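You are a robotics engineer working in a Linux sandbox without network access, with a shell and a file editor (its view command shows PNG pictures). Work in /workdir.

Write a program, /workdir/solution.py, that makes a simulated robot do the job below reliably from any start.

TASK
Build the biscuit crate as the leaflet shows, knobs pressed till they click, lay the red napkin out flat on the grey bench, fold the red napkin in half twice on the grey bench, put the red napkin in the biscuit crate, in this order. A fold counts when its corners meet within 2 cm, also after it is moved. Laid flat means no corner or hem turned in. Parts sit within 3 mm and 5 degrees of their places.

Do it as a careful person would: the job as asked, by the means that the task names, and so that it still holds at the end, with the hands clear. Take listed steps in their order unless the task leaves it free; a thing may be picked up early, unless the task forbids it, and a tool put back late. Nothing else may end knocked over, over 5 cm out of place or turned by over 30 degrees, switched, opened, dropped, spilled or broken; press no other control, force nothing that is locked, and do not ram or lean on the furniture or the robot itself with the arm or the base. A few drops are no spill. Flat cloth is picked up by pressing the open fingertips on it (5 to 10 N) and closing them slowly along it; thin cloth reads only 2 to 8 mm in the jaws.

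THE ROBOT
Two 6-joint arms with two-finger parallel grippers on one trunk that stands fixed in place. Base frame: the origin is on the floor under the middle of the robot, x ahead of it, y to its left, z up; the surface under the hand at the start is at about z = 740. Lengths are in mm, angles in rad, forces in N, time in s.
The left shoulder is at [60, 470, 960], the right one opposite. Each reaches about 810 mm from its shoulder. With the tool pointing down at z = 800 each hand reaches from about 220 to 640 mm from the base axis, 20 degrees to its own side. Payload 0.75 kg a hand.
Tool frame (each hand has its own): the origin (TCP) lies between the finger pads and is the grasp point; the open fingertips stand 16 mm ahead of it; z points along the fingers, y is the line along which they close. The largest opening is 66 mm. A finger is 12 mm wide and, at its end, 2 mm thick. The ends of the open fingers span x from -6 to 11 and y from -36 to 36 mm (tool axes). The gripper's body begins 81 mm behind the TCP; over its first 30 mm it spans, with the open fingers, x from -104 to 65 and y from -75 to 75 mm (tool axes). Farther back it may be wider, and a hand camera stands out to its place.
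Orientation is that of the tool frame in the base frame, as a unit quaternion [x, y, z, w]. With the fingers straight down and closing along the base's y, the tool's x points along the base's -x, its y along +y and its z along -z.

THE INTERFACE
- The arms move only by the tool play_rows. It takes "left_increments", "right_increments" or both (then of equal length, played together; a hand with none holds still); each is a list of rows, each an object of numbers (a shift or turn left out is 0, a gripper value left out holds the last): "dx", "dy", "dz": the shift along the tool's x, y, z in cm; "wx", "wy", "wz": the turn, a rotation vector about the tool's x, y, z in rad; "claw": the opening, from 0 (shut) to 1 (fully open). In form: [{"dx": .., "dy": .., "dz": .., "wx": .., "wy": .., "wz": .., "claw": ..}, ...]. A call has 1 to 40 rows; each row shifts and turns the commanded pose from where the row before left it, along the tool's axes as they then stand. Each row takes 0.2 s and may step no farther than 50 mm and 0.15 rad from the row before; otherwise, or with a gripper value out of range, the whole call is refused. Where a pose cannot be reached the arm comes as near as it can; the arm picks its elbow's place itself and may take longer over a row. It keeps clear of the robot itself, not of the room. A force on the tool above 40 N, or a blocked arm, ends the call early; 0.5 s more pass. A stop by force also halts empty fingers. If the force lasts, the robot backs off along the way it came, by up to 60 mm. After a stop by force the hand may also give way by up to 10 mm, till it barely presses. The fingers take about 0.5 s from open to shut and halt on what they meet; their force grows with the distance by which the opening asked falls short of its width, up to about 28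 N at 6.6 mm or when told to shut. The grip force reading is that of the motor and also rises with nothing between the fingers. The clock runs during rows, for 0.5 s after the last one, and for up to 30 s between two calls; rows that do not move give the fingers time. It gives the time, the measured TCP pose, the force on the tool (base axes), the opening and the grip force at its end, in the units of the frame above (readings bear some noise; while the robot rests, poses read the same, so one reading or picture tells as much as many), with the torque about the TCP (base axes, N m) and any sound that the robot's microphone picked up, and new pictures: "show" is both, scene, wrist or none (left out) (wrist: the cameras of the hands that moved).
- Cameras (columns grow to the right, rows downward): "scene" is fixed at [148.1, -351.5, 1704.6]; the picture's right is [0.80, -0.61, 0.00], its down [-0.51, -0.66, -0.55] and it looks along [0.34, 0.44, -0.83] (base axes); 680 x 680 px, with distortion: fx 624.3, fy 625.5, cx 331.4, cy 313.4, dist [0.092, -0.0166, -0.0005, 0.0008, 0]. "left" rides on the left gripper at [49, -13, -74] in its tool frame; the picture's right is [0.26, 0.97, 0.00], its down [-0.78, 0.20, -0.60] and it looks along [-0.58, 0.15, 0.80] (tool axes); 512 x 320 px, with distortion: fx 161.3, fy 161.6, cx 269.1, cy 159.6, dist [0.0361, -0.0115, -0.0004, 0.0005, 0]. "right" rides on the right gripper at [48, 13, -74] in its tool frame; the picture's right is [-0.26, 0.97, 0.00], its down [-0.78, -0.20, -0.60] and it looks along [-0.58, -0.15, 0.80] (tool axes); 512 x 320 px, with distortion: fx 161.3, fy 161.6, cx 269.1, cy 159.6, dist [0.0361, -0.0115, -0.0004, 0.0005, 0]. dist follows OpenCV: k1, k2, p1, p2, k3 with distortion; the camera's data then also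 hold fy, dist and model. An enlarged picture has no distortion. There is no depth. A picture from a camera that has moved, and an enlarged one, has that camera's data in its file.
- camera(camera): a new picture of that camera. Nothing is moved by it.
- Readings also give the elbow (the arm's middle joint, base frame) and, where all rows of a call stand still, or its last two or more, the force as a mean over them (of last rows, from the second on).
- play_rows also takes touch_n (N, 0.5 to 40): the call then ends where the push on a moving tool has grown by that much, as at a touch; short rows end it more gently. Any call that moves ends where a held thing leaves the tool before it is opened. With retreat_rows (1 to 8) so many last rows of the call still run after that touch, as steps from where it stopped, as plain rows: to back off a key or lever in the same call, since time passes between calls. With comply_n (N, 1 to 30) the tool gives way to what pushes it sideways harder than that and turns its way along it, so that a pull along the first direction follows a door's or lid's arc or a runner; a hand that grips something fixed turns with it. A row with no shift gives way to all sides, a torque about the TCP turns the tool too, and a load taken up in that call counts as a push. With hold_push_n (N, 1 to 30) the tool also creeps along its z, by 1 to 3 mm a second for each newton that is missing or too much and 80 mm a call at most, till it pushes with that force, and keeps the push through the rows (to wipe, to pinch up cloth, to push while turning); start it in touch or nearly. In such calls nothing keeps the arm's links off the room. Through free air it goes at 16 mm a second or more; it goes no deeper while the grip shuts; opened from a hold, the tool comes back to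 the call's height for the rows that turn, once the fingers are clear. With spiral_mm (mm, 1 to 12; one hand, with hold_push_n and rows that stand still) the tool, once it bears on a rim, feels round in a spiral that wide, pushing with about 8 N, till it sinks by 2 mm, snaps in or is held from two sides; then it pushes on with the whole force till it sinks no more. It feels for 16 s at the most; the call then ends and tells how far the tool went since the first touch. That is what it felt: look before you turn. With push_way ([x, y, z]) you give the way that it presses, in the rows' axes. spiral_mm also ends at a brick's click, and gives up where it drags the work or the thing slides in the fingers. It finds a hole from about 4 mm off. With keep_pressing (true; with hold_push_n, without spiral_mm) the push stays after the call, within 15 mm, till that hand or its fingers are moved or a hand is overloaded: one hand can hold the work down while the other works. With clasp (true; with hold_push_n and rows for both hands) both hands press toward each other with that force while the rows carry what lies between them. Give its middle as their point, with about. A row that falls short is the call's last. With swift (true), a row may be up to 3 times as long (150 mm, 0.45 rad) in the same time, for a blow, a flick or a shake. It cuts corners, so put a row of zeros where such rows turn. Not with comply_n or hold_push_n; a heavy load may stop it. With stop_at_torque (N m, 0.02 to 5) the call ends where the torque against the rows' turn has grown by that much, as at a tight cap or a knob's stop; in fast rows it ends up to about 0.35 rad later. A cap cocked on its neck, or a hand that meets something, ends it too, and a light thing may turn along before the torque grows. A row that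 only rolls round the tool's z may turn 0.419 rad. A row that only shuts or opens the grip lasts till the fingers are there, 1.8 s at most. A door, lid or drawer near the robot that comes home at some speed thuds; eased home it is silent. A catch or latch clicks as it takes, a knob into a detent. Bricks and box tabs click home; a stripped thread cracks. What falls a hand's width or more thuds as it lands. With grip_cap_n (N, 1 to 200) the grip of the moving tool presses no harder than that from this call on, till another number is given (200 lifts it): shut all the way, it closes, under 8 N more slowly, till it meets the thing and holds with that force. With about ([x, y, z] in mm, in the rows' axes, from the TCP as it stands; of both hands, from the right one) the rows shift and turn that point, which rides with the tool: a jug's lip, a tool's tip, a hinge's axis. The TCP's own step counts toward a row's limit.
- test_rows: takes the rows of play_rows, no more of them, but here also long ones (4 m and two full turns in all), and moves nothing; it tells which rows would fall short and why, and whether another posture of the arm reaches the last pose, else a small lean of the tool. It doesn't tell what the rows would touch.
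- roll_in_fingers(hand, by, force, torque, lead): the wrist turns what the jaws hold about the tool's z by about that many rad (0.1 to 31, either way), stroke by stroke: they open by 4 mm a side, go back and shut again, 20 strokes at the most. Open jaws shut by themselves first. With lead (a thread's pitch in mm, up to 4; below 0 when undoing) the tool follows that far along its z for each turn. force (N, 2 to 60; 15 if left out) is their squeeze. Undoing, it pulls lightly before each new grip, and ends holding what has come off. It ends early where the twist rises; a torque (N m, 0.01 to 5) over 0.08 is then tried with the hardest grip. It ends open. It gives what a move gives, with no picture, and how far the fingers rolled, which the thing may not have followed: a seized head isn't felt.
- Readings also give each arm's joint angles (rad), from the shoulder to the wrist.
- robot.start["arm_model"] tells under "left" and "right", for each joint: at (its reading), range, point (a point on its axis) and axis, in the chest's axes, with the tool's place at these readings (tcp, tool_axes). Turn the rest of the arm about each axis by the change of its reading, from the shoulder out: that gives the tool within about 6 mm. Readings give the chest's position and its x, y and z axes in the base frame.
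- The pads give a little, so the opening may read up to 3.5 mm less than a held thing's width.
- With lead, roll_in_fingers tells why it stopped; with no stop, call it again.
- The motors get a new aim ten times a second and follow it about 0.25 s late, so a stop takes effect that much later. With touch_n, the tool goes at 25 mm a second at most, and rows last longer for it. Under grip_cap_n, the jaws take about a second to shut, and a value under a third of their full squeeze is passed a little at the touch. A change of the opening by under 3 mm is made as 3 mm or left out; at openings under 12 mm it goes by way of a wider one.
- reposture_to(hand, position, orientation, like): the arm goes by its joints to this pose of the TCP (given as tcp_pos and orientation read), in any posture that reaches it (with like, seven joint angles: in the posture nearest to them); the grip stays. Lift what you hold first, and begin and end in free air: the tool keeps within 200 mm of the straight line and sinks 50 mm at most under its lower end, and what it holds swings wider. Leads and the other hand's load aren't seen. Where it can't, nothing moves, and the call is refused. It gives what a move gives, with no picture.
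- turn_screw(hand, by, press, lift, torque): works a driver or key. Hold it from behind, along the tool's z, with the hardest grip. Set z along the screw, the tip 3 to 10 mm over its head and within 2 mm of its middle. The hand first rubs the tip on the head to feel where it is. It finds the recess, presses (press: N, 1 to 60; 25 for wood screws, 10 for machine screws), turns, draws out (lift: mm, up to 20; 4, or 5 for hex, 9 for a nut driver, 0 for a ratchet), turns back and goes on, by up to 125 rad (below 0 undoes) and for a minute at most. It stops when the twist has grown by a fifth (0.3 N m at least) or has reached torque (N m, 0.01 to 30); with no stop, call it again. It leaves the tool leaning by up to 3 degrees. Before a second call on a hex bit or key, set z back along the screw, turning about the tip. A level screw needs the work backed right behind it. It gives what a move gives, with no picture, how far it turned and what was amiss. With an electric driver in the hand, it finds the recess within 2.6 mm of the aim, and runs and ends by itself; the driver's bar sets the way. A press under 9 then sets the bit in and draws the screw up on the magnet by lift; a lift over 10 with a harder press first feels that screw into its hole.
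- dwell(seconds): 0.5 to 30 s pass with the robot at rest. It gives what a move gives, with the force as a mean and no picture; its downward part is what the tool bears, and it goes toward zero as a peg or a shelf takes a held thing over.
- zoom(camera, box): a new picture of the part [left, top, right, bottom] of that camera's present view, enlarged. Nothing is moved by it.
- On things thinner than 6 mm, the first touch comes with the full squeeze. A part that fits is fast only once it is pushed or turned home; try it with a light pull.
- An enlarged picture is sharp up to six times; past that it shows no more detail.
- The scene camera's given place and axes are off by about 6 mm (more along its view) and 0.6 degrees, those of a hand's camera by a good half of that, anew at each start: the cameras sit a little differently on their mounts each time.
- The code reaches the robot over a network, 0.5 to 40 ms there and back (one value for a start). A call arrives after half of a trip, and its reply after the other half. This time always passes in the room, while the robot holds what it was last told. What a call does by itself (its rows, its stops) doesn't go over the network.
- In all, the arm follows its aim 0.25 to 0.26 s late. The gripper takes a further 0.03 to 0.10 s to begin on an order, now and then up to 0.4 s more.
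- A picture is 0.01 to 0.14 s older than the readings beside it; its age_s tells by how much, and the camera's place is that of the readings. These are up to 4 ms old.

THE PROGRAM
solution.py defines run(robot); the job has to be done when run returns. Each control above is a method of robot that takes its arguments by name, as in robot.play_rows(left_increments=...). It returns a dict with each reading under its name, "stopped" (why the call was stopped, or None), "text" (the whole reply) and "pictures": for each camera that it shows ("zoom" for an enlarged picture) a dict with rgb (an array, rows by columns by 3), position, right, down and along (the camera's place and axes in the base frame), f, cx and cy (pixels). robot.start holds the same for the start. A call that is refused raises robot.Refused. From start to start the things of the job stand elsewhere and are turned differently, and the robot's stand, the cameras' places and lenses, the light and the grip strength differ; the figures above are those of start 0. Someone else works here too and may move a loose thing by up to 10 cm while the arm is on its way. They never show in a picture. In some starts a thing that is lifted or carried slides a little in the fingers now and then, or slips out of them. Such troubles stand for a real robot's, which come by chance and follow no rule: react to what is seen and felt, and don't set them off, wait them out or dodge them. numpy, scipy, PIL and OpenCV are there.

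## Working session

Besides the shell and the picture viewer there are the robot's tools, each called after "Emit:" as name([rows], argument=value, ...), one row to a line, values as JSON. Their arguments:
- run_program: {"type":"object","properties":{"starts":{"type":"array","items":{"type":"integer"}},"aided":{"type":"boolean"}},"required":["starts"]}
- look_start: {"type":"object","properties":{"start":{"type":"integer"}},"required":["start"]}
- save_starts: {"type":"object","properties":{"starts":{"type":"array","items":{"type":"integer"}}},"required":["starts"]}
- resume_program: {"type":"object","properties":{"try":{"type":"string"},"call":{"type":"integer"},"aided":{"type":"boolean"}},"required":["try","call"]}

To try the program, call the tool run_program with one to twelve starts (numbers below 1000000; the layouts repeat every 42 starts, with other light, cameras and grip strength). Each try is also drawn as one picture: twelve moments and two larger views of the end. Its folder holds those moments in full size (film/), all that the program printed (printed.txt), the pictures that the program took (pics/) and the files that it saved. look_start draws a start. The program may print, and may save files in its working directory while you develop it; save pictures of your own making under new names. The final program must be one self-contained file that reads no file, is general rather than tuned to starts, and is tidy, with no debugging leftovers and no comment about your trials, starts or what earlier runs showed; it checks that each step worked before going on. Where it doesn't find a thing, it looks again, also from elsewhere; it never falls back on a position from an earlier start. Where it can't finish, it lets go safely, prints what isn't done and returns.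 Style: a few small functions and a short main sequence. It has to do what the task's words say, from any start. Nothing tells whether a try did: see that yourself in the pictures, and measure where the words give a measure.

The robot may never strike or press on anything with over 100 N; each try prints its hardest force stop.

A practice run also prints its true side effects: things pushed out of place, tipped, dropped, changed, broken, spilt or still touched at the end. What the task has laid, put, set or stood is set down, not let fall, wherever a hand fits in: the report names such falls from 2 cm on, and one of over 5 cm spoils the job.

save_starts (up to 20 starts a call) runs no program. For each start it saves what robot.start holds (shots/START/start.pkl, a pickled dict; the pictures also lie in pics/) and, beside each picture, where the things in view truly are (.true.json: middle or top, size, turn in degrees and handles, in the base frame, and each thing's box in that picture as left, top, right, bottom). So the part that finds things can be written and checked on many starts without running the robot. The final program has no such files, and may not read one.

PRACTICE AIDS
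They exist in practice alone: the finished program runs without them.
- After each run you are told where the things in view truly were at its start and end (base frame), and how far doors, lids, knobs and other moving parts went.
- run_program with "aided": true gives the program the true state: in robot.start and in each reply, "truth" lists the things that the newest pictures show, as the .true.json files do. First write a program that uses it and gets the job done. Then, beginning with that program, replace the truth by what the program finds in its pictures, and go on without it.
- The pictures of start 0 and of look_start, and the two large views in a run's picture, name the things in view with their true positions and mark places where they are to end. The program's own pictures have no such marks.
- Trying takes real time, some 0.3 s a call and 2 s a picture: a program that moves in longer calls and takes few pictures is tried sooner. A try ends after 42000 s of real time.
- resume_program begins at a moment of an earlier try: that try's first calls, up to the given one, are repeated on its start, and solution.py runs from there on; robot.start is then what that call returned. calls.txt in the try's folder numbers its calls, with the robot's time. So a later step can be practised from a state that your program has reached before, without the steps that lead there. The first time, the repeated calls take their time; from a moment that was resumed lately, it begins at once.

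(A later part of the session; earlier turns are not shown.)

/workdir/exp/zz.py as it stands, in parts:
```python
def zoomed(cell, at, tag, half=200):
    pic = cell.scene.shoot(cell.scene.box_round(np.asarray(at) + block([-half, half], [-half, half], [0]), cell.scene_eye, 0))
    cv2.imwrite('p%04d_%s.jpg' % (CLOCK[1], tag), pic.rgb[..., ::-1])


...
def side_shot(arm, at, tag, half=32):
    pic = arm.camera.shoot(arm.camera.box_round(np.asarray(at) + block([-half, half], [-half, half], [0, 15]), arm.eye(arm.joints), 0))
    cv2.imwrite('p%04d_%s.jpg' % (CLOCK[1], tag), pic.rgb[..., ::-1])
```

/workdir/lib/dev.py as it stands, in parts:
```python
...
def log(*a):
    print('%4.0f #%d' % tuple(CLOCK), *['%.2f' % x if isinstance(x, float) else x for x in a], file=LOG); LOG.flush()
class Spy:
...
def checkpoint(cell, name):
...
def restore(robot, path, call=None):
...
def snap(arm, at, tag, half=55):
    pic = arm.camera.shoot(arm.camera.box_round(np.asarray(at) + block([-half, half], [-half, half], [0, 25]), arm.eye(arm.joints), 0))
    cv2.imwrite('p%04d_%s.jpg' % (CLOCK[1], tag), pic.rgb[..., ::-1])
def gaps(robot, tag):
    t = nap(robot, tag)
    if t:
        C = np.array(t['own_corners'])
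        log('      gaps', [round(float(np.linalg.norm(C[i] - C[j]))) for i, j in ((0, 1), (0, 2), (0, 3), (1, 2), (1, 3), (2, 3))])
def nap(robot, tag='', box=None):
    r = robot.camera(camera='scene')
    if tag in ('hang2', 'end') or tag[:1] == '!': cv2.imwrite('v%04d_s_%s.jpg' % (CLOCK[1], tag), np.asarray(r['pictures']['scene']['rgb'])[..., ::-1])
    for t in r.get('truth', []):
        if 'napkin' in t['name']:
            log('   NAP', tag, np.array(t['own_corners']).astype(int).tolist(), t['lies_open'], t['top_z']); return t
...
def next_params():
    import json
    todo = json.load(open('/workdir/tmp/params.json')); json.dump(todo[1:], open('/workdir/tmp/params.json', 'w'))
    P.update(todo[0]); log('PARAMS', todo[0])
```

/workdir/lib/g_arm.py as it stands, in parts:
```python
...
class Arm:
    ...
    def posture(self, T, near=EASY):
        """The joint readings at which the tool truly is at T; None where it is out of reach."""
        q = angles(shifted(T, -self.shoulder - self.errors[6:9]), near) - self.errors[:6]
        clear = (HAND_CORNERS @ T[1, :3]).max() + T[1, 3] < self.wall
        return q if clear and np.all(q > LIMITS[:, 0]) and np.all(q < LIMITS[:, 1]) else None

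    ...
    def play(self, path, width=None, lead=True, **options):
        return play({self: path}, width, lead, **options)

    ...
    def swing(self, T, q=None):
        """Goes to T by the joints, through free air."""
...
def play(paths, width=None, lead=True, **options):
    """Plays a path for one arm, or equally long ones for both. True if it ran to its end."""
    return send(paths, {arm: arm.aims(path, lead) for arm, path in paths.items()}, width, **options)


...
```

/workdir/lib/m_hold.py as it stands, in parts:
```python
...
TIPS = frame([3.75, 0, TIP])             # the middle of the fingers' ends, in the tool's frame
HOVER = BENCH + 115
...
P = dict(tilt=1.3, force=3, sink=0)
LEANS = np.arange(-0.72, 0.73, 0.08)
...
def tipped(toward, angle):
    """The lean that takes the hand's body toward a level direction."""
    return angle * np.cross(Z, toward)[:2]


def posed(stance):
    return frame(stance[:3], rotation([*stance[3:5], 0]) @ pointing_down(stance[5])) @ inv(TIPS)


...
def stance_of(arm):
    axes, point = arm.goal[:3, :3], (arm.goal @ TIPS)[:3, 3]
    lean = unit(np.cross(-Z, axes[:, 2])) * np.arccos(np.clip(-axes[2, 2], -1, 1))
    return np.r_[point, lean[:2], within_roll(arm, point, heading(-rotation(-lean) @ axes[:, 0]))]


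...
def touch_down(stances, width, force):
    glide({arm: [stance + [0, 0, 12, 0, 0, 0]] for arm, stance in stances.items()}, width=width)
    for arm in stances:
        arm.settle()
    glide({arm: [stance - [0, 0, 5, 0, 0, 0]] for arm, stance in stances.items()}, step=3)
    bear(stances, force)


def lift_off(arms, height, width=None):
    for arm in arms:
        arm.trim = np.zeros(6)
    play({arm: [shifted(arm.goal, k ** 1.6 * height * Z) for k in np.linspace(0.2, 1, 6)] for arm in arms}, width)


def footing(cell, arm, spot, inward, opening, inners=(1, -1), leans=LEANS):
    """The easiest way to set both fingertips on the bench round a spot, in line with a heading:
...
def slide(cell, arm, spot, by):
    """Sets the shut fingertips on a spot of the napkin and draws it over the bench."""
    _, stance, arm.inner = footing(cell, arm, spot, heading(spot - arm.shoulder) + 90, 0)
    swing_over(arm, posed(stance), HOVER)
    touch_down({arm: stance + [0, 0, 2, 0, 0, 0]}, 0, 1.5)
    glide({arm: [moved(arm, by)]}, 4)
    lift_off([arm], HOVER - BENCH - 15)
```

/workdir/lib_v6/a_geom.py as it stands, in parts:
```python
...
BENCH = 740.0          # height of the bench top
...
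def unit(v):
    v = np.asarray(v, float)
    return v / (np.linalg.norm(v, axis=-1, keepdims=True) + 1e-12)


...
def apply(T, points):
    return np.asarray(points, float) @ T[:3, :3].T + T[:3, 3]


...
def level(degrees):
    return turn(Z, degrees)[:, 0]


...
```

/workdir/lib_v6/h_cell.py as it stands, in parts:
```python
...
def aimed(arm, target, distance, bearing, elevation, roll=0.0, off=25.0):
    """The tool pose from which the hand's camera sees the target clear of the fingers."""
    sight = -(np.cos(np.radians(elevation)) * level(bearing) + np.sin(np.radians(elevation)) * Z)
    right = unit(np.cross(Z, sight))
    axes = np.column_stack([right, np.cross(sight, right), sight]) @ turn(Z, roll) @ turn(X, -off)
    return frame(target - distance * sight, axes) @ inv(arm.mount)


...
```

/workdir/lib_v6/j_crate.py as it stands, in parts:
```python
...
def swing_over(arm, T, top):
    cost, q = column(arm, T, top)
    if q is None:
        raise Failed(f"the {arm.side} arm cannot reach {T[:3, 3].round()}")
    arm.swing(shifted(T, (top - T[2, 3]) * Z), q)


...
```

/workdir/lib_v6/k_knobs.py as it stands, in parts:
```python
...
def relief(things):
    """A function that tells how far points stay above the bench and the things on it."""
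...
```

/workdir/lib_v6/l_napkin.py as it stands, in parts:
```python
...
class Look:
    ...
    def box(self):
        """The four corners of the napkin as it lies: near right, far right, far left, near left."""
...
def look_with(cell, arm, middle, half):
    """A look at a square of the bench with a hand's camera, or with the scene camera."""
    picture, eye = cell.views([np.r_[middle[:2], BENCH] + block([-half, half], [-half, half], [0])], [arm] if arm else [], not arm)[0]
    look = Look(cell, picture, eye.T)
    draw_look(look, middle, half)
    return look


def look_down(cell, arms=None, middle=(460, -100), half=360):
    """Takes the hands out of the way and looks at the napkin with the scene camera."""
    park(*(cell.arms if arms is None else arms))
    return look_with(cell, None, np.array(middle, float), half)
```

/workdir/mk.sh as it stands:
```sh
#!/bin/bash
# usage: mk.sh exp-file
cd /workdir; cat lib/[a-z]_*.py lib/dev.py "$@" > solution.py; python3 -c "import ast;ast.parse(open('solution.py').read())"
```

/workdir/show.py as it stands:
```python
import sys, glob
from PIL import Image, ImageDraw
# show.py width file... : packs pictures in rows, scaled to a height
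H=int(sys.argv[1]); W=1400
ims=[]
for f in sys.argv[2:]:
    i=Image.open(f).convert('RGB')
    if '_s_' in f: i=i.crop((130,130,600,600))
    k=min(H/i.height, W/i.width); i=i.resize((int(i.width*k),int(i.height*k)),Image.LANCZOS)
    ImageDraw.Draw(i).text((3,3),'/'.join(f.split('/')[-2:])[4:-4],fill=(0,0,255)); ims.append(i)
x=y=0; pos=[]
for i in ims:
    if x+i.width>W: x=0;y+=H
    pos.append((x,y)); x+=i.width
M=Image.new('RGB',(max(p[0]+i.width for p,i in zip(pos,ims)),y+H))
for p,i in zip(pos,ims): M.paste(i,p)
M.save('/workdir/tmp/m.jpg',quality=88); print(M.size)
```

```bash
cd /workdir && cat lib/f_parts.py lib/i_find.py lib/j_crate.py
```

```text
# ---------------------------------------------------------------- the parts of the crate

FLOOR, POST_TOP, PEG_TOP, PITCH = 8.0, 58.6, 77.6, 115.0     # heights over the bench; grooves and pegs lie at +-PITCH


def base_shape():
    plate = np.vstack([block([-125.5, 125.5], [-125.5, 125.5], [0, FLOOR]), block([-126, 126], [-126, 126], [0.5, 7.5])])
    ribs = [slab([(a, FLOOR), (b, FLOOR), (a, POST_TOP - 4), (b, POST_TOP - 4), (a + 1.5, POST_TOP), (b - 1.5, POST_TOP)],
                 [104, 110]) for a, b in ((104, 111.6), (118.4, 126))]
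    post = [block([110, 126], [110, 126], [FLOOR, POST_TOP]), *ribs, *(rib[:, [1, 0, 2]] for rib in ribs),
            lathe([(3.9, POST_TOP), (3.9, PEG_TOP - 3), (2.8, PEG_TOP)], (PITCH, PITCH))]
    return Shape("wood", [plate] + [solid @ turn(Z, 90 * k).T for k in range(4) for solid in post])


def side_shape(colour):
    arch = slab([(90 * np.cos(a), 50 + 22 * np.sin(a)) for a in np.linspace(0, np.pi, 25)], [-3, 3])
    return Shape(colour, [block([-109, 109], [-3, 3], [0, 50])] + [arch] * (colour == "cream"))


def rail_shape():
    leg = [(46.8, 8), (37.3, 8), (37.3, 32)] + [(35.5 + 11.3 * np.cos(a), 30.7 + 11.3 * np.sin(a)) for a in np.linspace(0, np.pi / 2, 5)]
    solids = [block([-126, 126], [-11, 11], [0, 8]), block([-37.5, 37.5], [-6, 6], [32, 42])]
    return Shape("brown", solids + [slab([(s * x, z) for x, z in leg], [-6, 6]) for s in (1, -1)],
                 holes=[(np.array([s * PITCH, 0, 8]), 4.35) for s in (1, -1)])


BASE, RAIL = base_shape(), rail_shape()
RED, CREAM, GREEN = map(side_shape, ("red", "cream", "green"))
KNOB = Shape("red", [lathe([(8.8, 0), (8.8, 10.7)]), lathe([(8.8, 10.7), (11, 15.4), (11, 20), (7.8, 26), (3, 28)])])
BULB = np.array([0, 0, 17.7])            # the middle of a knob's head
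RACK = Shape("grey", [block([-121, 121], [-68, 68], [0, 11.5])])
BOARD = Shape("grey", [block([-185, 135], [-75, 150], [-8, 0]), block([-100, 100], [75, 150], [0, 12])]
              + [lathe([(3, 0), (3, 8)], (-165, 37.5 + y), 8) for y in (-80, -27, 27, 80)], spacing=50)


# ---------------------------------------------------------------- finding the parts

KIT = ((GREEN, -90, 8), (CREAM, -55, 8), (RED, -20, 8), (GREEN, 15, 8), (RAIL, 53, 20), (RAIL, 96, 20))   # as they stand on their board


def survey(cell):
    """Finds the base and the board of parts, and with them the scene camera's true place."""
    picture = cell.scene.shoot()
    base = Guess(frame([450, 100, BENCH]), BASE)
    parts = [Guess(frame([475, 400 + y, BENCH + z]), shape) for shape, y, z in KIT]
    rack = Guess(parts[1].T @ frame(17.5 * Y), RACK)
    scores = search(picture, picture.eye, [base], 250, range(-45, 45, 3)), search(picture, picture.eye, parts + [rack], 220, range(-30, 31, 3))
    cell.things = [base, *parts, rack]
    views = cell.views([base.corners, np.vstack([p.corners for p in parts])], trust=25)
    for reaches in (NEAR, CLOSE):
        base.expect(base.T, (8, 8, 0), (0, 0, 3))
        for part in parts:
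            part.expect(part.T, (8, 8, 0), (0.2, 0, 2))
        cell.fit(views, [base, *parts], reaches)
    rack.T = parts[1].T @ frame(17.5 * Y)
    cell.scene_eye = views[0][1].T
    draw('survey', views, cell.things[:-1], cell.things)
    log('survey', *scores, [round(t.share, 2) for t in cell.things], deg(gap(views[0][1].prior, views[0][1].T)))
    cell.base, cell.rack = base, rack
    cell.left.wall = max(cell.left.wall, parts[-1].T[1, 3] + 100)
    return parts


# ---------------------------------------------------------------- sides and rails

CRATE_AT = frame([398, 72, BENCH], turn(Z, -3))      # where the left arm reaches all of the crate
CARRY = BENCH + 165                                  # with the tool this high, what it carries clears the crate


def strain(q):
    """How awkward a posture is: near a joint's end, with the elbow stretched, or with the wrist straight."""
    room = np.minimum(q - LIMITS[:, 0], LIMITS[:, 1] - q)
    return 10 * np.maximum(0.25 - room, 0).sum() + 3 * max(1.0 - q[2], 0) + 6 * max(0.5 - abs(q[4]), 0) + 0.5 * (q[4] < 0) + 0.1 * abs(q[5])


def column(arm, T, top):
    """The strain of going straight down to T from the height top, and the posture up there."""
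    start = arm.posture(T)
    postures = None if start is None else arm.postures(line(T, shifted(T, (top - T[2, 3]) * Z), step=45), start)
    return (np.inf, None) if postures is None else (max(map(strain, [start] + postures)), postures[-1])


def swing_over(arm, T, top):
    cost, q = column(arm, T, top)
    if q is None:
        raise Failed(f"the {arm.side} arm cannot reach {T[:3, 3].round()}")
    arm.swing(shifted(T, (top - T[2, 3]) * Z), q)


def grip_height(part):
    return 35.0 if part.shape is RAIL else part.shape.corners[:, 2].max() - 9


def wall_holds(part):
    """The ways to hold a side or a rail in its middle, leaning along it, each with a cost."""
    return [((lean / 18) ** 2, frame(grip_height(part) * Z, turn(Y, lean) @ pointing_down(flip)) @ frame(-3 * X))
            for flip in (0, 180) for lean in range(-40, 41, 5)]


def cheapest(arm, ways):
    """Of ways (cost, tool pose at the start, at the end, ...), the one that is easiest for the arm."""
    def effort(way):
        (a, first), (b, last) = (column(arm, T, max(CARRY, T[2, 3] + 50)) for T in way[1:3])
        return way[0] + a + b + (0.3 * np.abs(first - last).max() if np.isfinite(a + b) else 0)
    cost, best = min(((effort(way), way) for way in ways), key=lambda pair: pair[0])
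    log('plan', cost, best[0])
    if not np.isfinite(cost):
        raise Failed(f"a part of the crate is out of the {arm.side} arm's reach")
    return best


def watch_from(cell, bearing):
    """Turns a hand's camera on the crate: the left one from the left, else the right one."""
    cell.watcher = cell.left if bearing > 0 else cell.right
    poses = [aimed(cell.watcher, cell.base.T[:3, 3] + 40 * Z, distance, bearing, elevation) for distance, elevation in ((400, 36), (450, 55), (560, 40))]
    cell.watcher.swing(next((T for T in poses if cell.watcher.posture(T) is not None), poses[0]))


def find_crate(cell):
    """Checks that the crate is where it was, and looks for it if it is not."""
    base, arm = cell.base, cell.watcher
    for attempt in range(4):
        before = base.expect(base.T, (8, 8, 0), (0, 0, 3)).T
        cell.fit(cell.views([base.corners], cell.arms if attempt > 1 else [arm], scene=attempt > 0), [base], (12,) + NEAR)
        log('crate', attempt, base.share, deg(gap(before, base.T))[[0, 1, 5]])
        if base.share > 0.3:
            return cell.place_crate(base.T)
        cell.place_crate(before)
        picture, eye = (arm.camera.shoot(), arm.eye(arm.joints)) if attempt == 1 else (cell.scene.shoot(), cell.scene_eye)
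        search(picture, eye, [base, *cell.built], 140, range(-45, 45, 3))
    raise Failed("the crate is not to be seen")


def crate_holds(cell):
    """Where the crate, as far as it is built, can be held to draw it along."""
    if not cell.built:
        return [(0, frame([-PITCH, y, 45], pointing_down(yaw))) for y in (-PITCH, PITCH) for yaw in (0, 90, -90)]
    tops = {tuple(place[:2, 3]): (part, place) for part, place in cell.built.items() if part.shape is not KNOB}
    return [(cost, place @ hold) for part, place in tops.values() for cost, hold in wall_holds(part)]


def move_crate(cell, arm, goal):
    """Draws the crate over the bench, going past the goal by as much as it lags."""
    base = cell.base
    arrived = lambda: np.all(np.abs(gap(base.T, goal)[[0, 1, 5]]) < [9, 9, 0.1])
    for _ in range(4):
        log('move', deg(gap(base.T, goal))[[0, 1, 5]])
        if arrived():
            return
        hold = cheapest(arm, [(cost, base.T @ hold, goal @ hold, hold) for cost, hold in crate_holds(cell)])[3]
        swing_over(arm, base.T @ hold, CARRY + 15)
        arm.move(shifted(base.T @ hold, 60 * Z), width=46, rest=1)
        before = base.T
        find_crate(cell)
        if np.linalg.norm(gap(before, base.T)[:3]) < 8:
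            arm.move(base.T @ hold, step=8, rest=1)
            arm.grip(0, 4)
            rep(arm, 'post')
            for _ in range(4 if arm.width > 3 else 0):
                start = arm.goal @ inv(hold)
                arm.play([T @ hold for T in line(start, nudged(start, gap(base.T, goal) * [1, 1, 0, 0, 0, 1]), step=5)])
                cell.place_crate(frame((arm.pose @ inv(hold))[:3, 3] * [1, 1, 0] + BENCH * Z, goal[:3, :3]))
                find_crate(cell)
                log('  dragged', deg(gap(base.T, goal))[[0, 1, 5]], arm.force)
                if arrived():
                    break
            arm.relax()
            arm.grip(46)
        arm.rise(CARRY + 15)
        find_crate(cell)
    raise Failed("the crate does not come to where it is needed")


def take_part(cell, part, hold, opening):
    """Lifts a side or a rail off the board. Gives the tool's pose on it."""
    arm = cell.left
    swing_over(arm, part.T @ hold, CARRY)
    arm.move(shifted(part.T @ hold, 55 * Z), width=opening, rest=1)
    arm.settle()
    part.expect(part.T, (3, 3, 0), (0.2, 0, 1))
    views = cell.views([part.corners], [arm], scene=False)
    cell.fit(views, [part])
    draw('take', views, [part], cell.things)
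    log('take', part.share, deg(gap(part.prior, part.T)))
    arm.move(shifted(part.T @ hold, 35 * Z), part.T @ hold, step=8, rest=1)
    arm.grip(0, 4)
    rep(arm, 'shut')
    hold = inv(part.T) @ arm.pose
    hold[1, 3] = 0
    arm.move(shifted(arm.goal, 25 * Z), step=6)
    arm.rise(CARRY + 25)
    rep(arm, 'lifted')
    return hold


def watch_part(cell, part, hold):
    """Looks at the part in the left hand and at the crate. Gives the tool's pose on the part."""
    arm, base = cell.left, cell.base
    arm.read(cell.robot.dwell(seconds=0.5))
    if arm.width < 2.5:
        raise Failed("a part has slipped out of the fingers")
    part.expect(arm.pose @ inv(hold), (4, 1, 4), (0.7, 3, 0.7))
    base.expect(base.T, (3, 3, 0), (0, 0, 1))
    ends = [apply(part.T, block([x - 25, x + 25], [-20, 20], [-50, 40])) for x in (-105, 105)]
    views = cell.views(ends + [np.vstack([part.corners, base.corners])], [cell.right], scene=False)
    cell.fit(views, [part, base])
    cell.place_crate(base.T)
    draw('watch', views, [part, base], cell.things)
    log('  watch', part.share, base.share, 'part', deg(gap(part.prior, part.T)), 'base', deg(gap(base.prior, base.T))[[0, 1, 5]], 'err', gap(arm.goal, arm.pose)[:3], 'F', arm.force)
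    return inv(part.T) @ arm.pose


def misfit(part, seat):
    """How far each end of a side or a rail is from its place, in the place's axes."""
    ends = np.array([-PITCH * X, PITCH * X])
    return apply(inv(seat) @ part.T, ends) - ends


def wiggle(arm, radius, twist):
    T = arm.goal
    circles = [np.r_[radius * min(1, a / 540) * level(a), 0, 0, twist * np.sin(np.radians(0.6 * a))] for a in range(0, 1080, 45)]
    arm.play([nudged(T, step) for step in circles] + [T, T], lead=False)


def fit_part(cell, part, place, bearing):
    """Takes a side or a rail from the board and lowers it into its place (given in the base's frame)."""
    arm = cell.left
    opening, entry = (28, PEG_TOP - POST_TOP) if part.shape is RAIL else (20, POST_TOP - FLOOR)
    places = (place, place @ frame(R=turn(Z, 180)))
    hold, place = cheapest(arm, [(cost, part.T @ hold, cell.base.T @ p @ hold, hold, p) for cost, hold in wall_holds(part) for p in places])[3:]
    hold = take_part(cell, part, hold, opening)
    watch_from(cell, bearing)
    over = lambda up: shifted(cell.base.T @ place @ hold, up * Z)
    highest = lambda: misfit(part, cell.base.T @ place)[:, 2].max()
    swing_over(arm, over(0), max(CARRY, over(PEG_TOP - place[2, 3] + 35)[2, 3]))
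    for attempt in range(5):
        for up, step in ((PEG_TOP - place[2, 3] + 14, 8), (entry + 6, 4)):
            arm.move(over(arm.goal[2, 3] - over(0)[2, 3] - 5), over(up), step=step, rest=1)
            arm.settle()
            hold = watch_part(cell, part, hold)
            log('   misfit', up, misfit(part, cell.base.T @ place).ravel())
        arm.move(over(entry + 4), over(entry - 10), step=2, rest=2)
        hold = watch_part(cell, part, hold)
        log('   misfit in', misfit(part, cell.base.T @ place).ravel())
        if highest() > entry - 4.5:
            wiggle(arm, 2.5, 0.01)
            hold = watch_part(cell, part, hold)
            log('   misfit wiggled', misfit(part, cell.base.T @ place).ravel())
        if highest() <= entry - 4.5:
            arm.move(over(entry - 13), over(-4), step=4, rest=2)
            hold = watch_part(cell, part, hold)
            log('   misfit down', misfit(part, cell.base.T @ place).ravel())
            if highest() < 2.5:
                break
        arm.rise(over(PEG_TOP - place[2, 3] + 35)[2, 3], step=6)
    else:
        raise Failed("a side or a rail does not go into its place")
    arm.relax(1)
    arm.grip(opening + 4)
    arm.rise(CARRY)
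    cell.built[part] = place
    cell.place_crate(cell.base.T)


def build_walls(cell, parts):
    green, cream, red, other_green, rail, other_rail = parts
    for part, x, y in ((cream, 1, 0), (red, -1, 0), (green, 0, 1), (other_green, 0, -1), (rail, 0, 1), (other_rail, 0, -1)):
        log('== part', part.shape.colour, x, y)
        place = frame([x * PITCH, y * PITCH, POST_TOP if part.shape is RAIL else FLOOR], turn(Z, 90 * x))
        fit_part(cell, part, place, -70 if x < 0 else -110)
```

```bash
cd /workdir && nproc && cat > exp/u1.py <<'EOF'


def tips_z(arm, opening):
    """Heights of the outer and the inner fingertip by the readings."""
    ends = apply(arm.pose @ TIPS, [[0, -arm.inner * (opening / 2 + 1), 0], [0, arm.inner * (opening / 2 + 1), 0]])
    return ends[:, 2] - BENCH


def run(robot):
    robot = Spy(robot)
    cell = restore(robot, '/workdir/runs/067_start3/fold2.pkl'); L, R = cell.arms
    cell.room_over = relief(cell.things)
    np.set_printoptions(precision=2)
    C = np.array(nap(robot)['own_corners']); c = C.mean(0); inward = 90
    for name, edge in (('bench', c + [-25, -90, 0]), ('stack', c + [-25, 0, 0])):
        cost, stance, R.inner = footing(cell, R, edge + 20 * level(inward), inward, 66, [1]); log(name, cost, stance, R.inner, posed(stance)[:3, 1])
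        tilt = lambda d: np.r_[0, 0, 0, tipped(-level(inward), d / 66), 0]
        swing_over(R, posed(stance), HOVER)
        for force in (5, 10):
            for d in (7, 5, 4, 3, 2, 1, 0, -1, -3):
                touch_down({R: stance + tilt(d)}, 66, force)
                z = tips_z(R, 66); log(name, force, d, 'outer, inner', z, 'diff', float(z[1] - z[0]), 'F', R.force, 'T', R.torque)
                lift_off([R], 10)
EOF
./mk.sh exp/u1.py
```

```text
2
```

Emit:
resume_program(try="067_start3", call=509, aided=true)

```text
start 3: the program crashed; ended at 842 s after 92 calls; force stops 0; side effects: none; picture: runs/074_start3/film.png
truly, at the start (base frame, mm): crate base middle [493.0, 64.0, 779.0], turned -78.0 degrees; green fir side middle [475.0, 405.0, 773.0], turned 0.0 degrees; red star side middle [475.0, 370.0, 773.0], turned 0.0 degrees; cream arched side middle [475.0, 335.0, 784.0], turned 0.0 degrees; green fir side middle [475.0, 300.0, 773.0], turned 0.0 degrees; handle rail middle [475.0, 486.0, 781.0], turned 0.0 degrees; handle rail middle [475.0, 443.0, 781.0], turned 0.0 degrees; red corner knob middle [303.0, 489.0, 759.0], turned -78.0 degrees; red corner knob middle [277.0, 421.0, 752.0], turned 149.0 degrees; red corner knob middle [320.0, 347.0, 759.0], turned -102.0 degrees; red corner knob middle [268.0, 248.0, 750.0], turned -119.0 degrees; red napkin middle [428.0, -245.0, 756.0], its own corners [[388.0, -284.0, 741.0], [329.0, -239.0, 754.0], [415.0, -145.0, 741.0], [532.0, -329.0, 741.0]], 35% lying open; grey bench top [645.0, 30.0, 740.0], turned 90.0 degrees; biscuit crate top [493.0, 64.0, 749.0], turned -78.0 degrees; crate parts board middle [450.0, 390.0, 750.0], turned -90.0 degrees
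truly, at the end (base frame, mm): crate base middle [366.0, -367.0, 779.0], turned -87.0 degrees; green fir side middle [475.0, 405.0, 773.0], turned 0.0 degrees; red star side middle [475.0, 370.0, 773.0], turned 0.0 degrees; cream arched side middle [475.0, 335.0, 784.0], turned 0.0 degrees; green fir side middle [475.0, 300.0, 773.0], turned 0.0 degrees; handle rail middle [475.0, 486.0, 781.0], turned 0.0 degrees; handle rail middle [475.0, 443.0, 781.0], turned 0.0 degrees; red corner knob middle [303.0, 489.0, 759.0], turned -78.0 degrees; red corner knob middle [277.0, 421.0, 752.0], turned 149.0 degrees; red corner knob middle [320.0, 347.0, 759.0], turned -102.0 degrees; red corner knob middle [268.0, 248.0, 750.0], turned -119.0 degrees; red napkin middle [528.0, 25.0, 744.0], its own corners [[609.0, -42.0, 741.0], [603.0, -34.0, 763.0], [612.0, -46.0, 755.0], [613.0, -46.0, 741.0]], 25% lying open; grey bench top [645.0, 30.0, 740.0], turned 90.0 degrees; biscuit crate leaflet middle [806.0, 117.0, 873.0], turned -82.0 degrees; crate parts board middle [450.0, 390.0, 750.0], turned -90.0 degrees
Traceback (most recent call last):
  File "solution.py", line 1881, in run
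    cost, stance, R.inner = footing(cell, R, edge + 20 * level(inward), inward, 66, [1]); log(name, cost, stance, R.inner, posed(stance)[:3, 1])
                                                                                                                           ~~~~~^^^^^^^^
  File "solution.py", line 1465, in posed
    return frame(stance[:3], rotation([*stance[3:5], 0]) @ pointing_down(stance[5])) @ inv(TIPS)
                 ~~~~~~^^^^
TypeError: 'NoneType' object is not subscriptable
```

```bash
cd /workdir && cat $(ls -d runs/* | tail -1)/log.txt
```

```text
   0 #510    NAP  [[609, -42, 741], [603, -34, 763], [612, -46, 755], [613, -46, 741]] 0.25 765.00
   0 #510 bench 1.81 [ 584.25 -112.    744.4    -0.     -0.48    0.  ] 1 [ 0.  1. -0.]
 717 #515 bench 5 7 outer, inner [1.11 7.79] diff 6.67 F [-8.8 -5.  11.3] T [-0.21 -0.17 -0.04]
 724 #520 bench 5 5 outer, inner [1.29 6.27] diff 4.97 F [ 1.3 -0.4  9.2] T [-0.21 -0.31  0.17]
 731 #525 bench 5 4 outer, inner [1.22 4.92] diff 3.69 F [3.6 2.3 9.4] T [-0.35  0.08 -0.06]
 738 #530 bench 5 3 outer, inner [1.15 3.71] diff 2.56 F [-8.9 -6.3 11.8] T [-0.19 -0.15  0.03]
 746 #535 bench 5 2 outer, inner [1.46 3.27] diff 1.82 F [-4.7 -4.3  9.4] T [-0.07 -0.13  0.06]
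 753 #540 bench 5 1 outer, inner [1.21 2.11] diff 0.90 F [-8.4 -6.3 11. ] T [-0.26 -0.14 -0.01]
 760 #545 bench 5 0 outer, inner [1.36 1.36] diff 0.00 F [ 3.1  3.6 12. ] T [-0.65  0.31 -0.27]
 767 #550 bench 5 -1 outer, inner [2.06 1.31] diff -0.75 F [-3.9 -3.8 11.7] T [ 0.32 -0.12  0.21]
 774 #555 bench 5 -3 outer, inner [3.96 1.33] diff -2.63 F [-3.4 -2.7 12. ] T [ 0.51 -0.15  0.25]
 782 #560 bench 10 7 outer, inner [1.29 7.95] diff 6.66 F [-0.5  0.3 15.3] T [-0.28 -0.14  0.01]
 789 #565 bench 10 5 outer, inner [1.09 5.55] diff 4.46 F [ 3.4  4.5 16.7] T [-0.79  0.25 -0.2 ]
 796 #570 bench 10 4 outer, inner [0.98 4.87] diff 3.88 F [ 2.6  1.6 15.5] T [-0.4  -0.05 -0.07]
 803 #575 bench 10 3 outer, inner [1.18 3.5 ] diff 2.33 F [-4.3 -3.6 15.1] T [-0.42 -0.24  0.06]
 811 #580 bench 10 2 outer, inner [1.45 2.85] diff 1.40 F [-8.1 -7.3 15.8] T [-0.31 -0.18  0.03]
 818 #585 bench 10 1 outer, inner [0.97 1.32] diff 0.34 F [-9.5 -8.1 17.6] T [-0.39 -0.23  0.01]
 825 #590 bench 10 0 outer, inner [1.26 1.22] diff -0.04 F [-2.7 -3.3 15.9] T [-0.1  -0.09  0.01]
 833 #595 bench 10 -1 outer, inner [1.74 1.39] diff -0.35 F [-8.8 -7.4 16.6] T [ 0.56 -0.22  0.19]
 840 #600 bench 10 -3 outer, inner [3.57 1.12] diff -2.45 F [ 9.2  6.8 16.4] T [0.24 0.17 0.08]
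```

```bash
cd /workdir && cat > exp/u0.py <<'EOF'


def tips_z(arm, opening):
    """Heights of the outer and the inner fingertip by the readings."""
    ends = apply(arm.pose @ TIPS, [[0, -arm.inner * (opening / 2 + 1), 0], [0, arm.inner * (opening / 2 + 1), 0]])
    return ends[:, 2] - BENCH


def scoop3(cell, arm, edge, inward, depth, inners, bias, force, along, width, leans=LEANS, watcher=None):
    opening = 66
    cost, stance, arm.inner = footing(cell, arm, edge + (depth - opening / 2) * level(inward), inward, opening, inners, leans); log('plan', cost, stance)
    tilt = lambda d, o=opening: np.r_[0, 0, 0, tipped(-level(inward), d / o), 0]
    swing_over(arm, posed(stance), HOVER)
    touch_down({arm: stance + tilt(P['t'] + 3)}, opening, 5); bench = tips_z(arm, opening)[0]; log('  excess', tips_z(arm, opening)); lift_off([arm], 10)
    touch_down({arm: stance + tilt(P['t'] - 2.5)}, opening, 5); t = tips_z(arm, opening)[1] - bench; log('  deficit', tips_z(arm, opening), 't', float(t)); lift_off([arm], 10)
    touch_down({arm: stance + tilt(t + bias)}, opening, force); log('  set', tips_z(arm, opening) - bench)
    at = stance_of(arm)[:3]
    if watcher: side_shot(watcher, at, 'set', 45)
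    now = stance_of(arm) - tilt(t + bias)
    for openings in ([62, 58, 54], [50, 46, 42], [38, 34, 30, 25, 20, 14, width, width]):
        path = [posed(now + tilt(t + bias, max(o, 42)) + np.r_[along * (opening - o) / 2 * level(inward), 0, 0, 0]) for o in openings]
        arm.play(path, openings, False)
        log('  at', arm.width, tips_z(arm, arm.width) - bench, 'moved', float(((arm.pose @ TIPS)[:3, 3] - at) @ level(inward)))
        if watcher: side_shot(watcher, at, 'shut', 45)
    lift_off([arm], 28, width)
    if watcher: side_shot(watcher, at + 12 * Z, 'up', 45)
    log('TRIAL', arm.width, np.array(nap(cell.robot)['own_corners'])[:, 2] - BENCH); snap(arm, stance_of(arm)[:3] - 10 * Z, 'up', 50)
EOF
cat > exp/u2.py <<'EOF'


def run(robot):
    robot = Spy(robot); next_params()
    cell = restore(robot, '/workdir/runs/067_start3/fold2.pkl'); L, R = cell.arms
    cell.room_over = relief(cell.things)
    np.set_printoptions(precision=2)
    c = np.array([610, -44, BENCH]); inward = 135
    for args in itertools.product((230, 270), (45, 35, 55, 25), (25, 35), (0, 30, -30)):
        T = aimed(L, c + 20 * level(inward), args[0], args[1] + 45, args[2], args[3])
        if L.posture(T) is not None: log(args); L.swing(T); break
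    scoop3(cell, R, c, inward, 54, [1], P['bias'], P['force'], P['along'], P['w'], watcher=L)
EOF
./mk.sh exp/u0.py exp/zz.py exp/u2.py; echo '[{"t":3,"bias":0.8,"force":9,"along":1,"w":0},{"t":3,"bias":0.3,"force":9,"along":0,"w":0},{"t":3,"bias":1.6,"force":9,"along":1,"w":0}]' > tmp/params.json
```

```text
(no output)
```

Emit:
resume_program(try="067_start3", call=509, aided=true)

```text
start 3: the program ran to its end; ended at 742 s after 27 calls; force stops 0; side effects: napkin is still touched; picture: runs/075_start3/film.png
truly, at the start (base frame, mm): crate base middle [493.0, 64.0, 779.0], turned -78.0 degrees; green fir side middle [475.0, 405.0, 773.0], turned 0.0 degrees; red star side middle [475.0, 370.0, 773.0], turned 0.0 degrees; cream arched side middle [475.0, 335.0, 784.0], turned 0.0 degrees; green fir side middle [475.0, 300.0, 773.0], turned 0.0 degrees; handle rail middle [475.0, 486.0, 781.0], turned 0.0 degrees; handle rail middle [475.0, 443.0, 781.0], turned 0.0 degrees; red corner knob middle [303.0, 489.0, 759.0], turned -78.0 degrees; red corner knob middle [277.0, 421.0, 752.0], turned 149.0 degrees; red corner knob middle [320.0, 347.0, 759.0], turned -102.0 degrees; red corner knob middle [268.0, 248.0, 750.0], turned -119.0 degrees; red napkin middle [428.0, -245.0, 756.0], its own corners [[388.0, -284.0, 741.0], [329.0, -239.0, 754.0], [415.0, -145.0, 741.0], [532.0, -329.0, 741.0]], 35% lying open; grey bench top [645.0, 30.0, 740.0], turned 90.0 degrees; biscuit crate top [493.0, 64.0, 749.0], turned -78.0 degrees; crate parts board middle [450.0, 390.0, 750.0], turned -90.0 degrees
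truly, at the end (base frame, mm): crate base middle [366.0, -367.0, 779.0], turned -87.0 degrees; green fir side middle [475.0, 405.0, 773.0], turned 0.0 degrees; red star side middle [475.0, 370.0, 773.0], turned 0.0 degrees; cream arched side middle [475.0, 335.0, 784.0], turned 0.0 degrees; green fir side middle [475.0, 300.0, 773.0], turned 0.0 degrees; handle rail middle [475.0, 486.0, 781.0], turned 0.0 degrees; handle rail middle [475.0, 443.0, 781.0], turned 0.0 degrees; red corner knob middle [303.0, 489.0, 759.0], turned -78.0 degrees; red corner knob middle [277.0, 421.0, 752.0], turned 149.0 degrees; red corner knob middle [320.0, 347.0, 759.0], turned -102.0 degrees; red corner knob middle [268.0, 248.0, 750.0], turned -119.0 degrees; red napkin middle [521.0, 25.0, 747.0], its own corners [[602.0, -32.0, 744.0], [561.0, -14.0, 798.0], [568.0, -22.0, 795.0], [572.0, -11.0, 762.0]], 25% lying open; grey bench top [645.0, 30.0, 740.0], turned 90.0 degrees; biscuit crate leaflet middle [806.0, 117.0, 873.0], turned -82.0 degrees; crate parts board middle [450.0, 390.0, 750.0], turned -90.0 degrees
```

```bash
cd /workdir && cat lastn.sh; cat $(ls -d runs/* | tail -1)/log.txt; ./lastn.sh 1 300 'xxx' 'p0'
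```

```text
#!/bin/bash
# lastn.sh N height 'grep pattern' 'picture pattern'
cd /workdir; ds=$(ls -d runs/*|tail -$1); fs=""
for d in $ds; do echo "== $d"; grep -E "$3" $d/log.txt | cut -c1-200; fs="$fs $(ls $d/[pv]0*.jpg | sort -t/ -k3.2 | grep -E "$4")"; done; python3 show.py $2 $fs
   0 #0 PARAMS {'t': 3, 'bias': 0.8, 'force': 9, 'along': 1, 'w': 0}
   0 #509 (230, 45, 25, 0)
 711 #510 plan 3.57 [595.15 -29.15 745.2    0.45  -0.45  45.  ]
 720 #515   excess [2.09 7.42]
 727 #520   deficit [3.14 4.26] t 2.17
 734 #525   set [0.27 2.42]
 736 #527    STOP play_rows stopped in row 3 (right hand): the held thing left the tool; the commanded pose is now the measured one
 736 #527   at 52.00 [0.35 2.6 ] moved -3.36
 738 #529   at 42.00 [0.25 2.73] moved 5.67
 740 #531   at 11.10 [1.45 2.26] moved 20.59
 742 #535    NAP  [[602, -33, 744], [561, -14, 798], [568, -22, 795], [572, -11, 762]] 0.25 798.00
 742 #535 TRIAL 10.90 [ 4. 58. 55. 22.]
== runs/075_start3
(960, 900)
```

View /workdir/tmp/m.jpg

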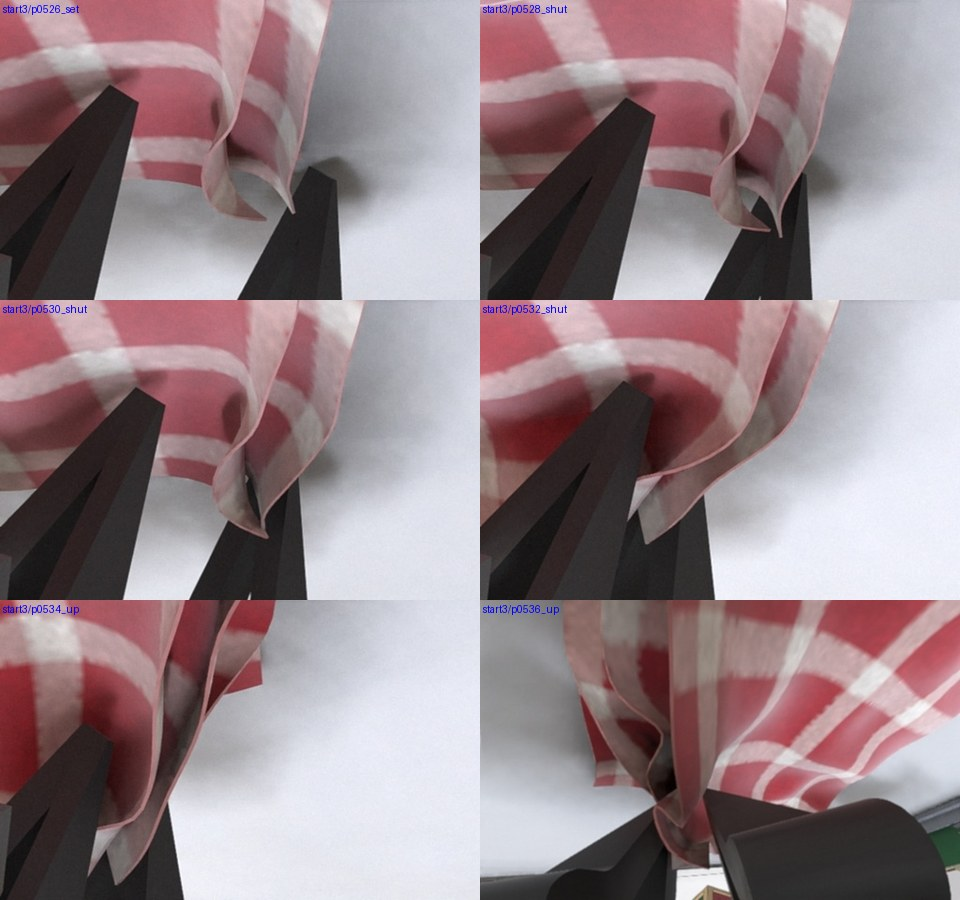

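```bash
cd /workdir && cat exp/s4.py; for d in runs/06[5-9]* runs/07[0-2]*; do echo "== $d"; grep -E "PARAMS|NAP|SCOOP|TRIAL|plan" $d/log.txt | cut -c1-170 | head -14; done
```

```text
def side_shot(arm, at, tag, half=32):
    pic = arm.camera.shoot(arm.camera.box_round(np.asarray(at) + block([-half, half], [-half, half], [0, 15]), arm.eye(arm.joints), 0))
    cv2.imwrite('p%04d_%s.jpg' % (CLOCK[1], tag), pic.rgb[::-1, ::-1, ::-1])


def run(robot):
    robot = Spy(robot)
    cell = restore(robot, '/workdir/runs/059_start3/strip.pkl'); L, R = cell.arms
    cell.room_over = relief(cell.things); next_params()
    at = np.array([300, -50, BENCH + 3])
    for T in (aimed(L, at, d, b, e, r, off) for e in (25, 30, 35) for d in (200, 240) for b in (100, 90, 110) for off in (25, 10, 0) for r in (0, 180, 90, -90)):
        if L.posture(T) is not None and apply(T, hand_points(66))[:, 2].min() > BENCH + 12: break
    log('watch', T[:3, 3], T[:3, 2])
    L.swing(shifted(T, 100 * Z), L.posture(T)); L.move(T, width=66)
    inward, edge, depth, opening = 5.2, np.array([285.3, -46.8, 741]), P['depth'], P['opening']
    cost, stance, R.inner = footing(cell, R, edge + (depth - opening / 2) * level(inward), inward, opening, [1], [P['splay']])
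    stance = stance + np.r_[0, 0, 0, tipped(-level(inward), P['tilt'] / opening), 0]
    swing_over(R, posed(stance), HOVER)
    touch_down({R: stance}, opening, P['force'])
    side_shot(L, at + 10 * X, 'down', 40); rep(R)
    ks = np.r_[np.linspace(0, 1, 9)[1:], 1, 1]
    R.play([shifted(R.goal, k * P['along'] * opening / 2 * level(inward)) for k in ks], np.where(opening * (1 - ks) < 12, P['w'], opening * (1 - ks)), False)
    side_shot(L, at + 10 * X, 'shut', 40); rep(R); nap(robot)
    lift_off([R], 45); side_shot(R, stance_of(R)[:3] - 10 * Z, 'up', 45); nap(robot); rep(R)
== runs/065_start3
   0 #476 PARAMS {'w': 2.5, 'tilt': 0, 'force': 8, 'depth': 50, 'opening': 40, 'splay': 0.33, 'along': 0}
 697 #487    NAP  [[611, -45, 741], [298, -65, 751], [313, -68, 746], [606, -53, 748]] 0.48 760.00
 699 #490    NAP  [[610, -46, 741], [289, -70, 752], [313, -71, 760], [598, -58, 749]] 0.49 773.00
== runs/066_start3
   0 #476 PARAMS {'w': 2.5, 'tilt': 0, 'force': 7, 'depth': 46, 'opening': 60, 'splay': 0.33, 'along': 1}
 692 #487    NAP  [[611, -47, 741], [313, -59, 748], [314, -66, 754], [615, -49, 751]] 0.48 758.00
 694 #490    NAP  [[611, -47, 741], [323, -62, 791], [324, -69, 796], [615, -49, 751]] 0.46 804.00
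== runs/067_start3
   0 #476 PARAMS {'w': 3, 'tilt': 0, 'force': 5, 'depth': 48, 'last': [58, 32]}
   0 #477   plan left 0.84 [292.7  63.9 743.6  -0.3  -0.   95.2] -1
   0 #477   plan right 0.66 [302.6 -45.2 743.6   0.3   0.  -84.8] 1
 682 #482   plan left 0.88 [289.2  63.6 743.6  -0.3  -0.   95.2] -1
 682 #482   plan right 0.66 [302.1 -45.3 743.6   0.3   0.  -84.8] 1
 694 #492   SCOOPED 48 [3.1, 3.4] [3.1, 3.3]
 694 #495    NAP scooped [[609, -42, 741], [318, -62, 756], [319, -69, 760], [613, -44, 750]] 0.44 777.00
 701 #497    NAP over [[609, -42, 741], [556, -39, 756], [556, -47, 759], [612, -45, 750]] 0.25 788.00
 702 #501    NAP open [[609, -42, 741], [604, -34, 763], [612, -45, 755], [613, -46, 741]] 0.25 775.00
 708 #508    NAP fold2 [[609, -42, 741], [603, -34, 763], [612, -46, 755], [613, -46, 741]] 0.25 765.00
== runs/068_start3
   0 #476 PARAMS {'w': 2, 'tilt': 0.7, 'force': 3.5, 'depth': 48, 'last': [58, 24]}
   0 #477   plan left 0.84 [292.7  63.9 743.6  -0.3  -0.   95.2] -1
   0 #477   plan right 0.66 [302.6 -45.2 743.6   0.3   0.  -84.8] 1
 682 #482   plan left 0.88 [289.2  63.6 743.6  -0.3  -0.   95.2] -1
 682 #482   plan right 0.66 [303.1 -45.2 743.6   0.3   0.  -84.8] 1
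 694 #491   SCOOPED 48 [3.4, 10.8] [3.4, 10.0]
 694 #494    NAP scooped [[609, -40, 741], [324, -59, 759], [331, -65, 778], [613, -41, 750]] 0.43 778.00
 699 #496    NAP over [[609, -40, 741], [497, -10, 762], [520, -43, 832], [613, -41, 750]] 0.27 851.00
 700 #500    NAP open [[609, -40, 741], [500, -5, 747], [608, -29, 752], [613, -43, 747]] 0.27 780.00
 706 #507    NAP fold2 [[609, -40, 741], [500, -5, 747], [608, -29, 752], [613, -43, 747]] 0.27 780.00
== runs/069_start3
   0 #509 PARAMS {'w': 4, 'tilt': 0.7, 'force': 5, 'depth': 40}
   0 #510   plan right 2.35 [460.9  24.7 744.8   0.6   0.  -86.3] 1
 712 #513   plan right 2.24 [457.4  24.5 744.8   0.6   0.  -86.3] 1
 722 #520   SCOOPED 40 [12.2] [11.5]
 722 #522    NAP scooped [[624, -37, 741], [616, -30, 763], [626, -40, 756], [629, -41, 742]] 0.24 771.00
 728 #524    NAP hang [[514, 4, 826], [521, -8, 848], [548, 19, 745], [461, 82, 741]] 0.13 1009.00
 734 #526    NAP !over [[438, -425, 861], [447, -425, 878], [497, -362, 741], [368, -347, 751]] 0.16 1033.00
 744 #529    NAP !laid [[425, -419, 751], [444, -411, 751], [553, -306, 741], [371, -335, 751]] 0.25 820.00
 745 #531    NAP open [[427, -419, 751], [447, -411, 751], [553, -306, 741], [371, -335, 751]] 0.25 819.00
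 750 #534    NAP end [[427, -419, 751], [447, -411, 751], [553, -306, 741], [371, -335, 751]] 0.26 819.00
== runs/070_start3
   0 #509 PARAMS {'w': 0, 'tilt': 1, 'force': 6, 'depth': 54}
 721 #520    NAP scooped [[611, -37, 750], [575, -17, 807], [573, -20, 802], [579, -11, 769]] 0.24 807.00
 728 #522    NAP hang [[541, -26, 804], [483, 56, 1092], [481, 55, 1087], [491, 72, 1058]] 0.14 1092.00
 735 #524    NAP over [[404, -359, 842], [328, -309, 1101], [325, -313, 1100], [315, -321, 1066]] 0.11 1101.00
 746 #527    NAP laid [[442, -393, 750], [426, -396, 807], [423, -401, 806], [414, -408, 772]] 0.22 807.00
 748 #529    NAP open [[442, -393, 751], [435, -428, 780], [436, -425, 782], [436, -431, 751]] 0.24 788.00
 752 #532    NAP in [[442, -393, 751], [444, -430, 757], [452, -433, 757], [437, -433, 751]] 0.24 788.00
== runs/071_start3
== runs/072_start3
   0 #0 PARAMS {'from': '/workdir/runs/067_start3/fold2.pkl', 'inward': 135, 'corner': 0, 'inset': 0, 'w': 3, 'force': 4, 'tilts': [[5.5, 2.5], [6.5, 3.5], [4.5, 1.5], [5
   0 #510    NAP  [[609, -42, 741], [603, -34, 763], [612, -46, 755], [613, -46, 741]] 0.25 765.00
 722 #518    NAP  [[573, -8, 768], [573, 8, 801], [576, -6, 765], [570, -11, 769]] 0.23 801.00
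 722 #518 TRIAL 5.50 2.50 3.60 [28. 61. 25. 29.]
 726 #523    NAP  [[604, -35, 741], [606, -30, 766], [615, -41, 752], [603, -38, 741]] 0.26 767.00
 737 #530    NAP  [[591, -25, 741], [570, -14, 808], [577, -1, 761], [568, -9, 761]] 0.24 808.00
 737 #530 TRIAL 6.50 3.50 2.70 [ 1. 68. 21. 21.]
 741 #535    NAP  [[600, -32, 741], [584, -23, 793], [603, -13, 746], [577, -19, 741]] 0.25 793.00
 752 #542    NAP  [[561, -2, 761], [563, 12, 821], [578, 14, 765], [558, -3, 762]] 0.23 821.00
 752 #542 TRIAL 4.50 1.50 3.60 [21. 81. 25. 22.]
 756 #547    NAP  [[579, -28, 741], [534, 19, 753], [613, -31, 741], [570, -13, 748]] 0.27 766.00
 766 #554    NAP  [[588, -11, 741], [532, 10, 759], [573, 16, 753], [547, 12, 762]] 0.24 788.00
 766 #554 TRIAL 5.50 2.50 4.50 [ 1. 19. 13. 22.]
 770 #559    NAP  [[595, -13, 741], [531, 8, 745], [602, -6, 741], [557, 4, 741]] 0.26 764.00
```

```bash
cd /workdir && cat > exp/u3.py <<'EOF'


def run(robot):
    robot = Spy(robot)
    cell = restore(robot, '/workdir/runs/067_start3/fold2.pkl'); L, R = cell.arms
    cell.room_over = relief(cell.things)
    look = look_with(cell, None, np.array([500., 0]), 200)
    C = look.box(); log(C.ravel())
    by = np.array([490, -120, C[1][2]]) - C[1]
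    slide(cell, R, C[0] + 42 * unit(C[2] - C[0]), by); gaps(robot, 'slid')
    look = look_down(cell, [R], (420, -50), 200); zoomed(cell, look.points.mean(0), 'slid', 120); log(look.box().ravel())
    checkpoint(cell, 'slid')
EOF
./mk.sh exp/u0.py exp/zz.py exp/u3.py
```

```text
(no output)
```

Emit:
resume_program(try="067_start3", call=509, aided=true)

```text
start 3: the program ran to its end; ended at 729 s after 12 calls; force stops 0; side effects: none; picture: runs/076_start3/film.png
truly, at the start (base frame, mm): crate base middle [493.0, 64.0, 779.0], turned -78.0 degrees; green fir side middle [475.0, 405.0, 773.0], turned 0.0 degrees; red star side middle [475.0, 370.0, 773.0], turned 0.0 degrees; cream arched side middle [475.0, 335.0, 784.0], turned 0.0 degrees; green fir side middle [475.0, 300.0, 773.0], turned 0.0 degrees; handle rail middle [475.0, 486.0, 781.0], turned 0.0 degrees; handle rail middle [475.0, 443.0, 781.0], turned 0.0 degrees; red corner knob middle [303.0, 489.0, 759.0], turned -78.0 degrees; red corner knob middle [277.0, 421.0, 752.0], turned 149.0 degrees; red corner knob middle [320.0, 347.0, 759.0], turned -102.0 degrees; red corner knob middle [268.0, 248.0, 750.0], turned -119.0 degrees; red napkin middle [428.0, -245.0, 756.0], its own corners [[388.0, -284.0, 741.0], [329.0, -239.0, 754.0], [415.0, -145.0, 741.0], [532.0, -329.0, 741.0]], 35% lying open; grey bench top [645.0, 30.0, 740.0], turned 90.0 degrees; biscuit crate top [493.0, 64.0, 749.0], turned -78.0 degrees; crate parts board middle [450.0, 390.0, 750.0], turned -90.0 degrees
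truly, at the end (base frame, mm): crate base middle [366.0, -367.0, 779.0], turned -87.0 degrees; green fir side middle [475.0, 405.0, 773.0], turned 0.0 degrees; red star side middle [475.0, 370.0, 773.0], turned 0.0 degrees; cream arched side middle [475.0, 335.0, 784.0], turned 0.0 degrees; green fir side middle [475.0, 300.0, 773.0], turned 0.0 degrees; handle rail middle [475.0, 486.0, 781.0], turned 0.0 degrees; handle rail middle [475.0, 443.0, 781.0], turned 0.0 degrees; red corner knob middle [303.0, 489.0, 759.0], turned -78.0 degrees; red corner knob middle [277.0, 421.0, 752.0], turned 149.0 degrees; red corner knob middle [320.0, 347.0, 759.0], turned -102.0 degrees; red corner knob middle [268.0, 248.0, 750.0], turned -119.0 degrees; red napkin middle [412.0, -58.0, 744.0], its own corners [[481.0, -138.0, 741.0], [475.0, -130.0, 763.0], [482.0, -143.0, 755.0], [484.0, -143.0, 741.0]], 25% lying open; grey bench top [645.0, 30.0, 740.0], turned 90.0 degrees; biscuit crate top [366.0, -367.0, 749.0], turned -87.0 degrees; crate parts board middle [450.0, 390.0, 750.0], turned -90.0 degrees
```

```bash
cd /workdir && cat $(ls -d runs/* | tail -1)/log.txt; ./lastn.sh 1 500 'xxx' 'p0'
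```

```text
   0 #510 [451.8 -62.7 741.  617.4 -48.5 741.  607.2 116.5 741.  443.2 110.4 741. ]
 727 #518    NAP slid [[481, -138, 741], [475, -130, 763], [482, -143, 755], [484, -143, 741]] 0.25 766.00
 727 #518       gaps [24, 15, 6, 17, 27, 14]
 729 #521 [ 318.1 -129.9  741.   484.1 -145.8  741.   505.8   18.9  741.   341.8   41.6  741. ]
 729 #521 CHECKPOINT slid
== runs/076_start3
(500, 500)
```

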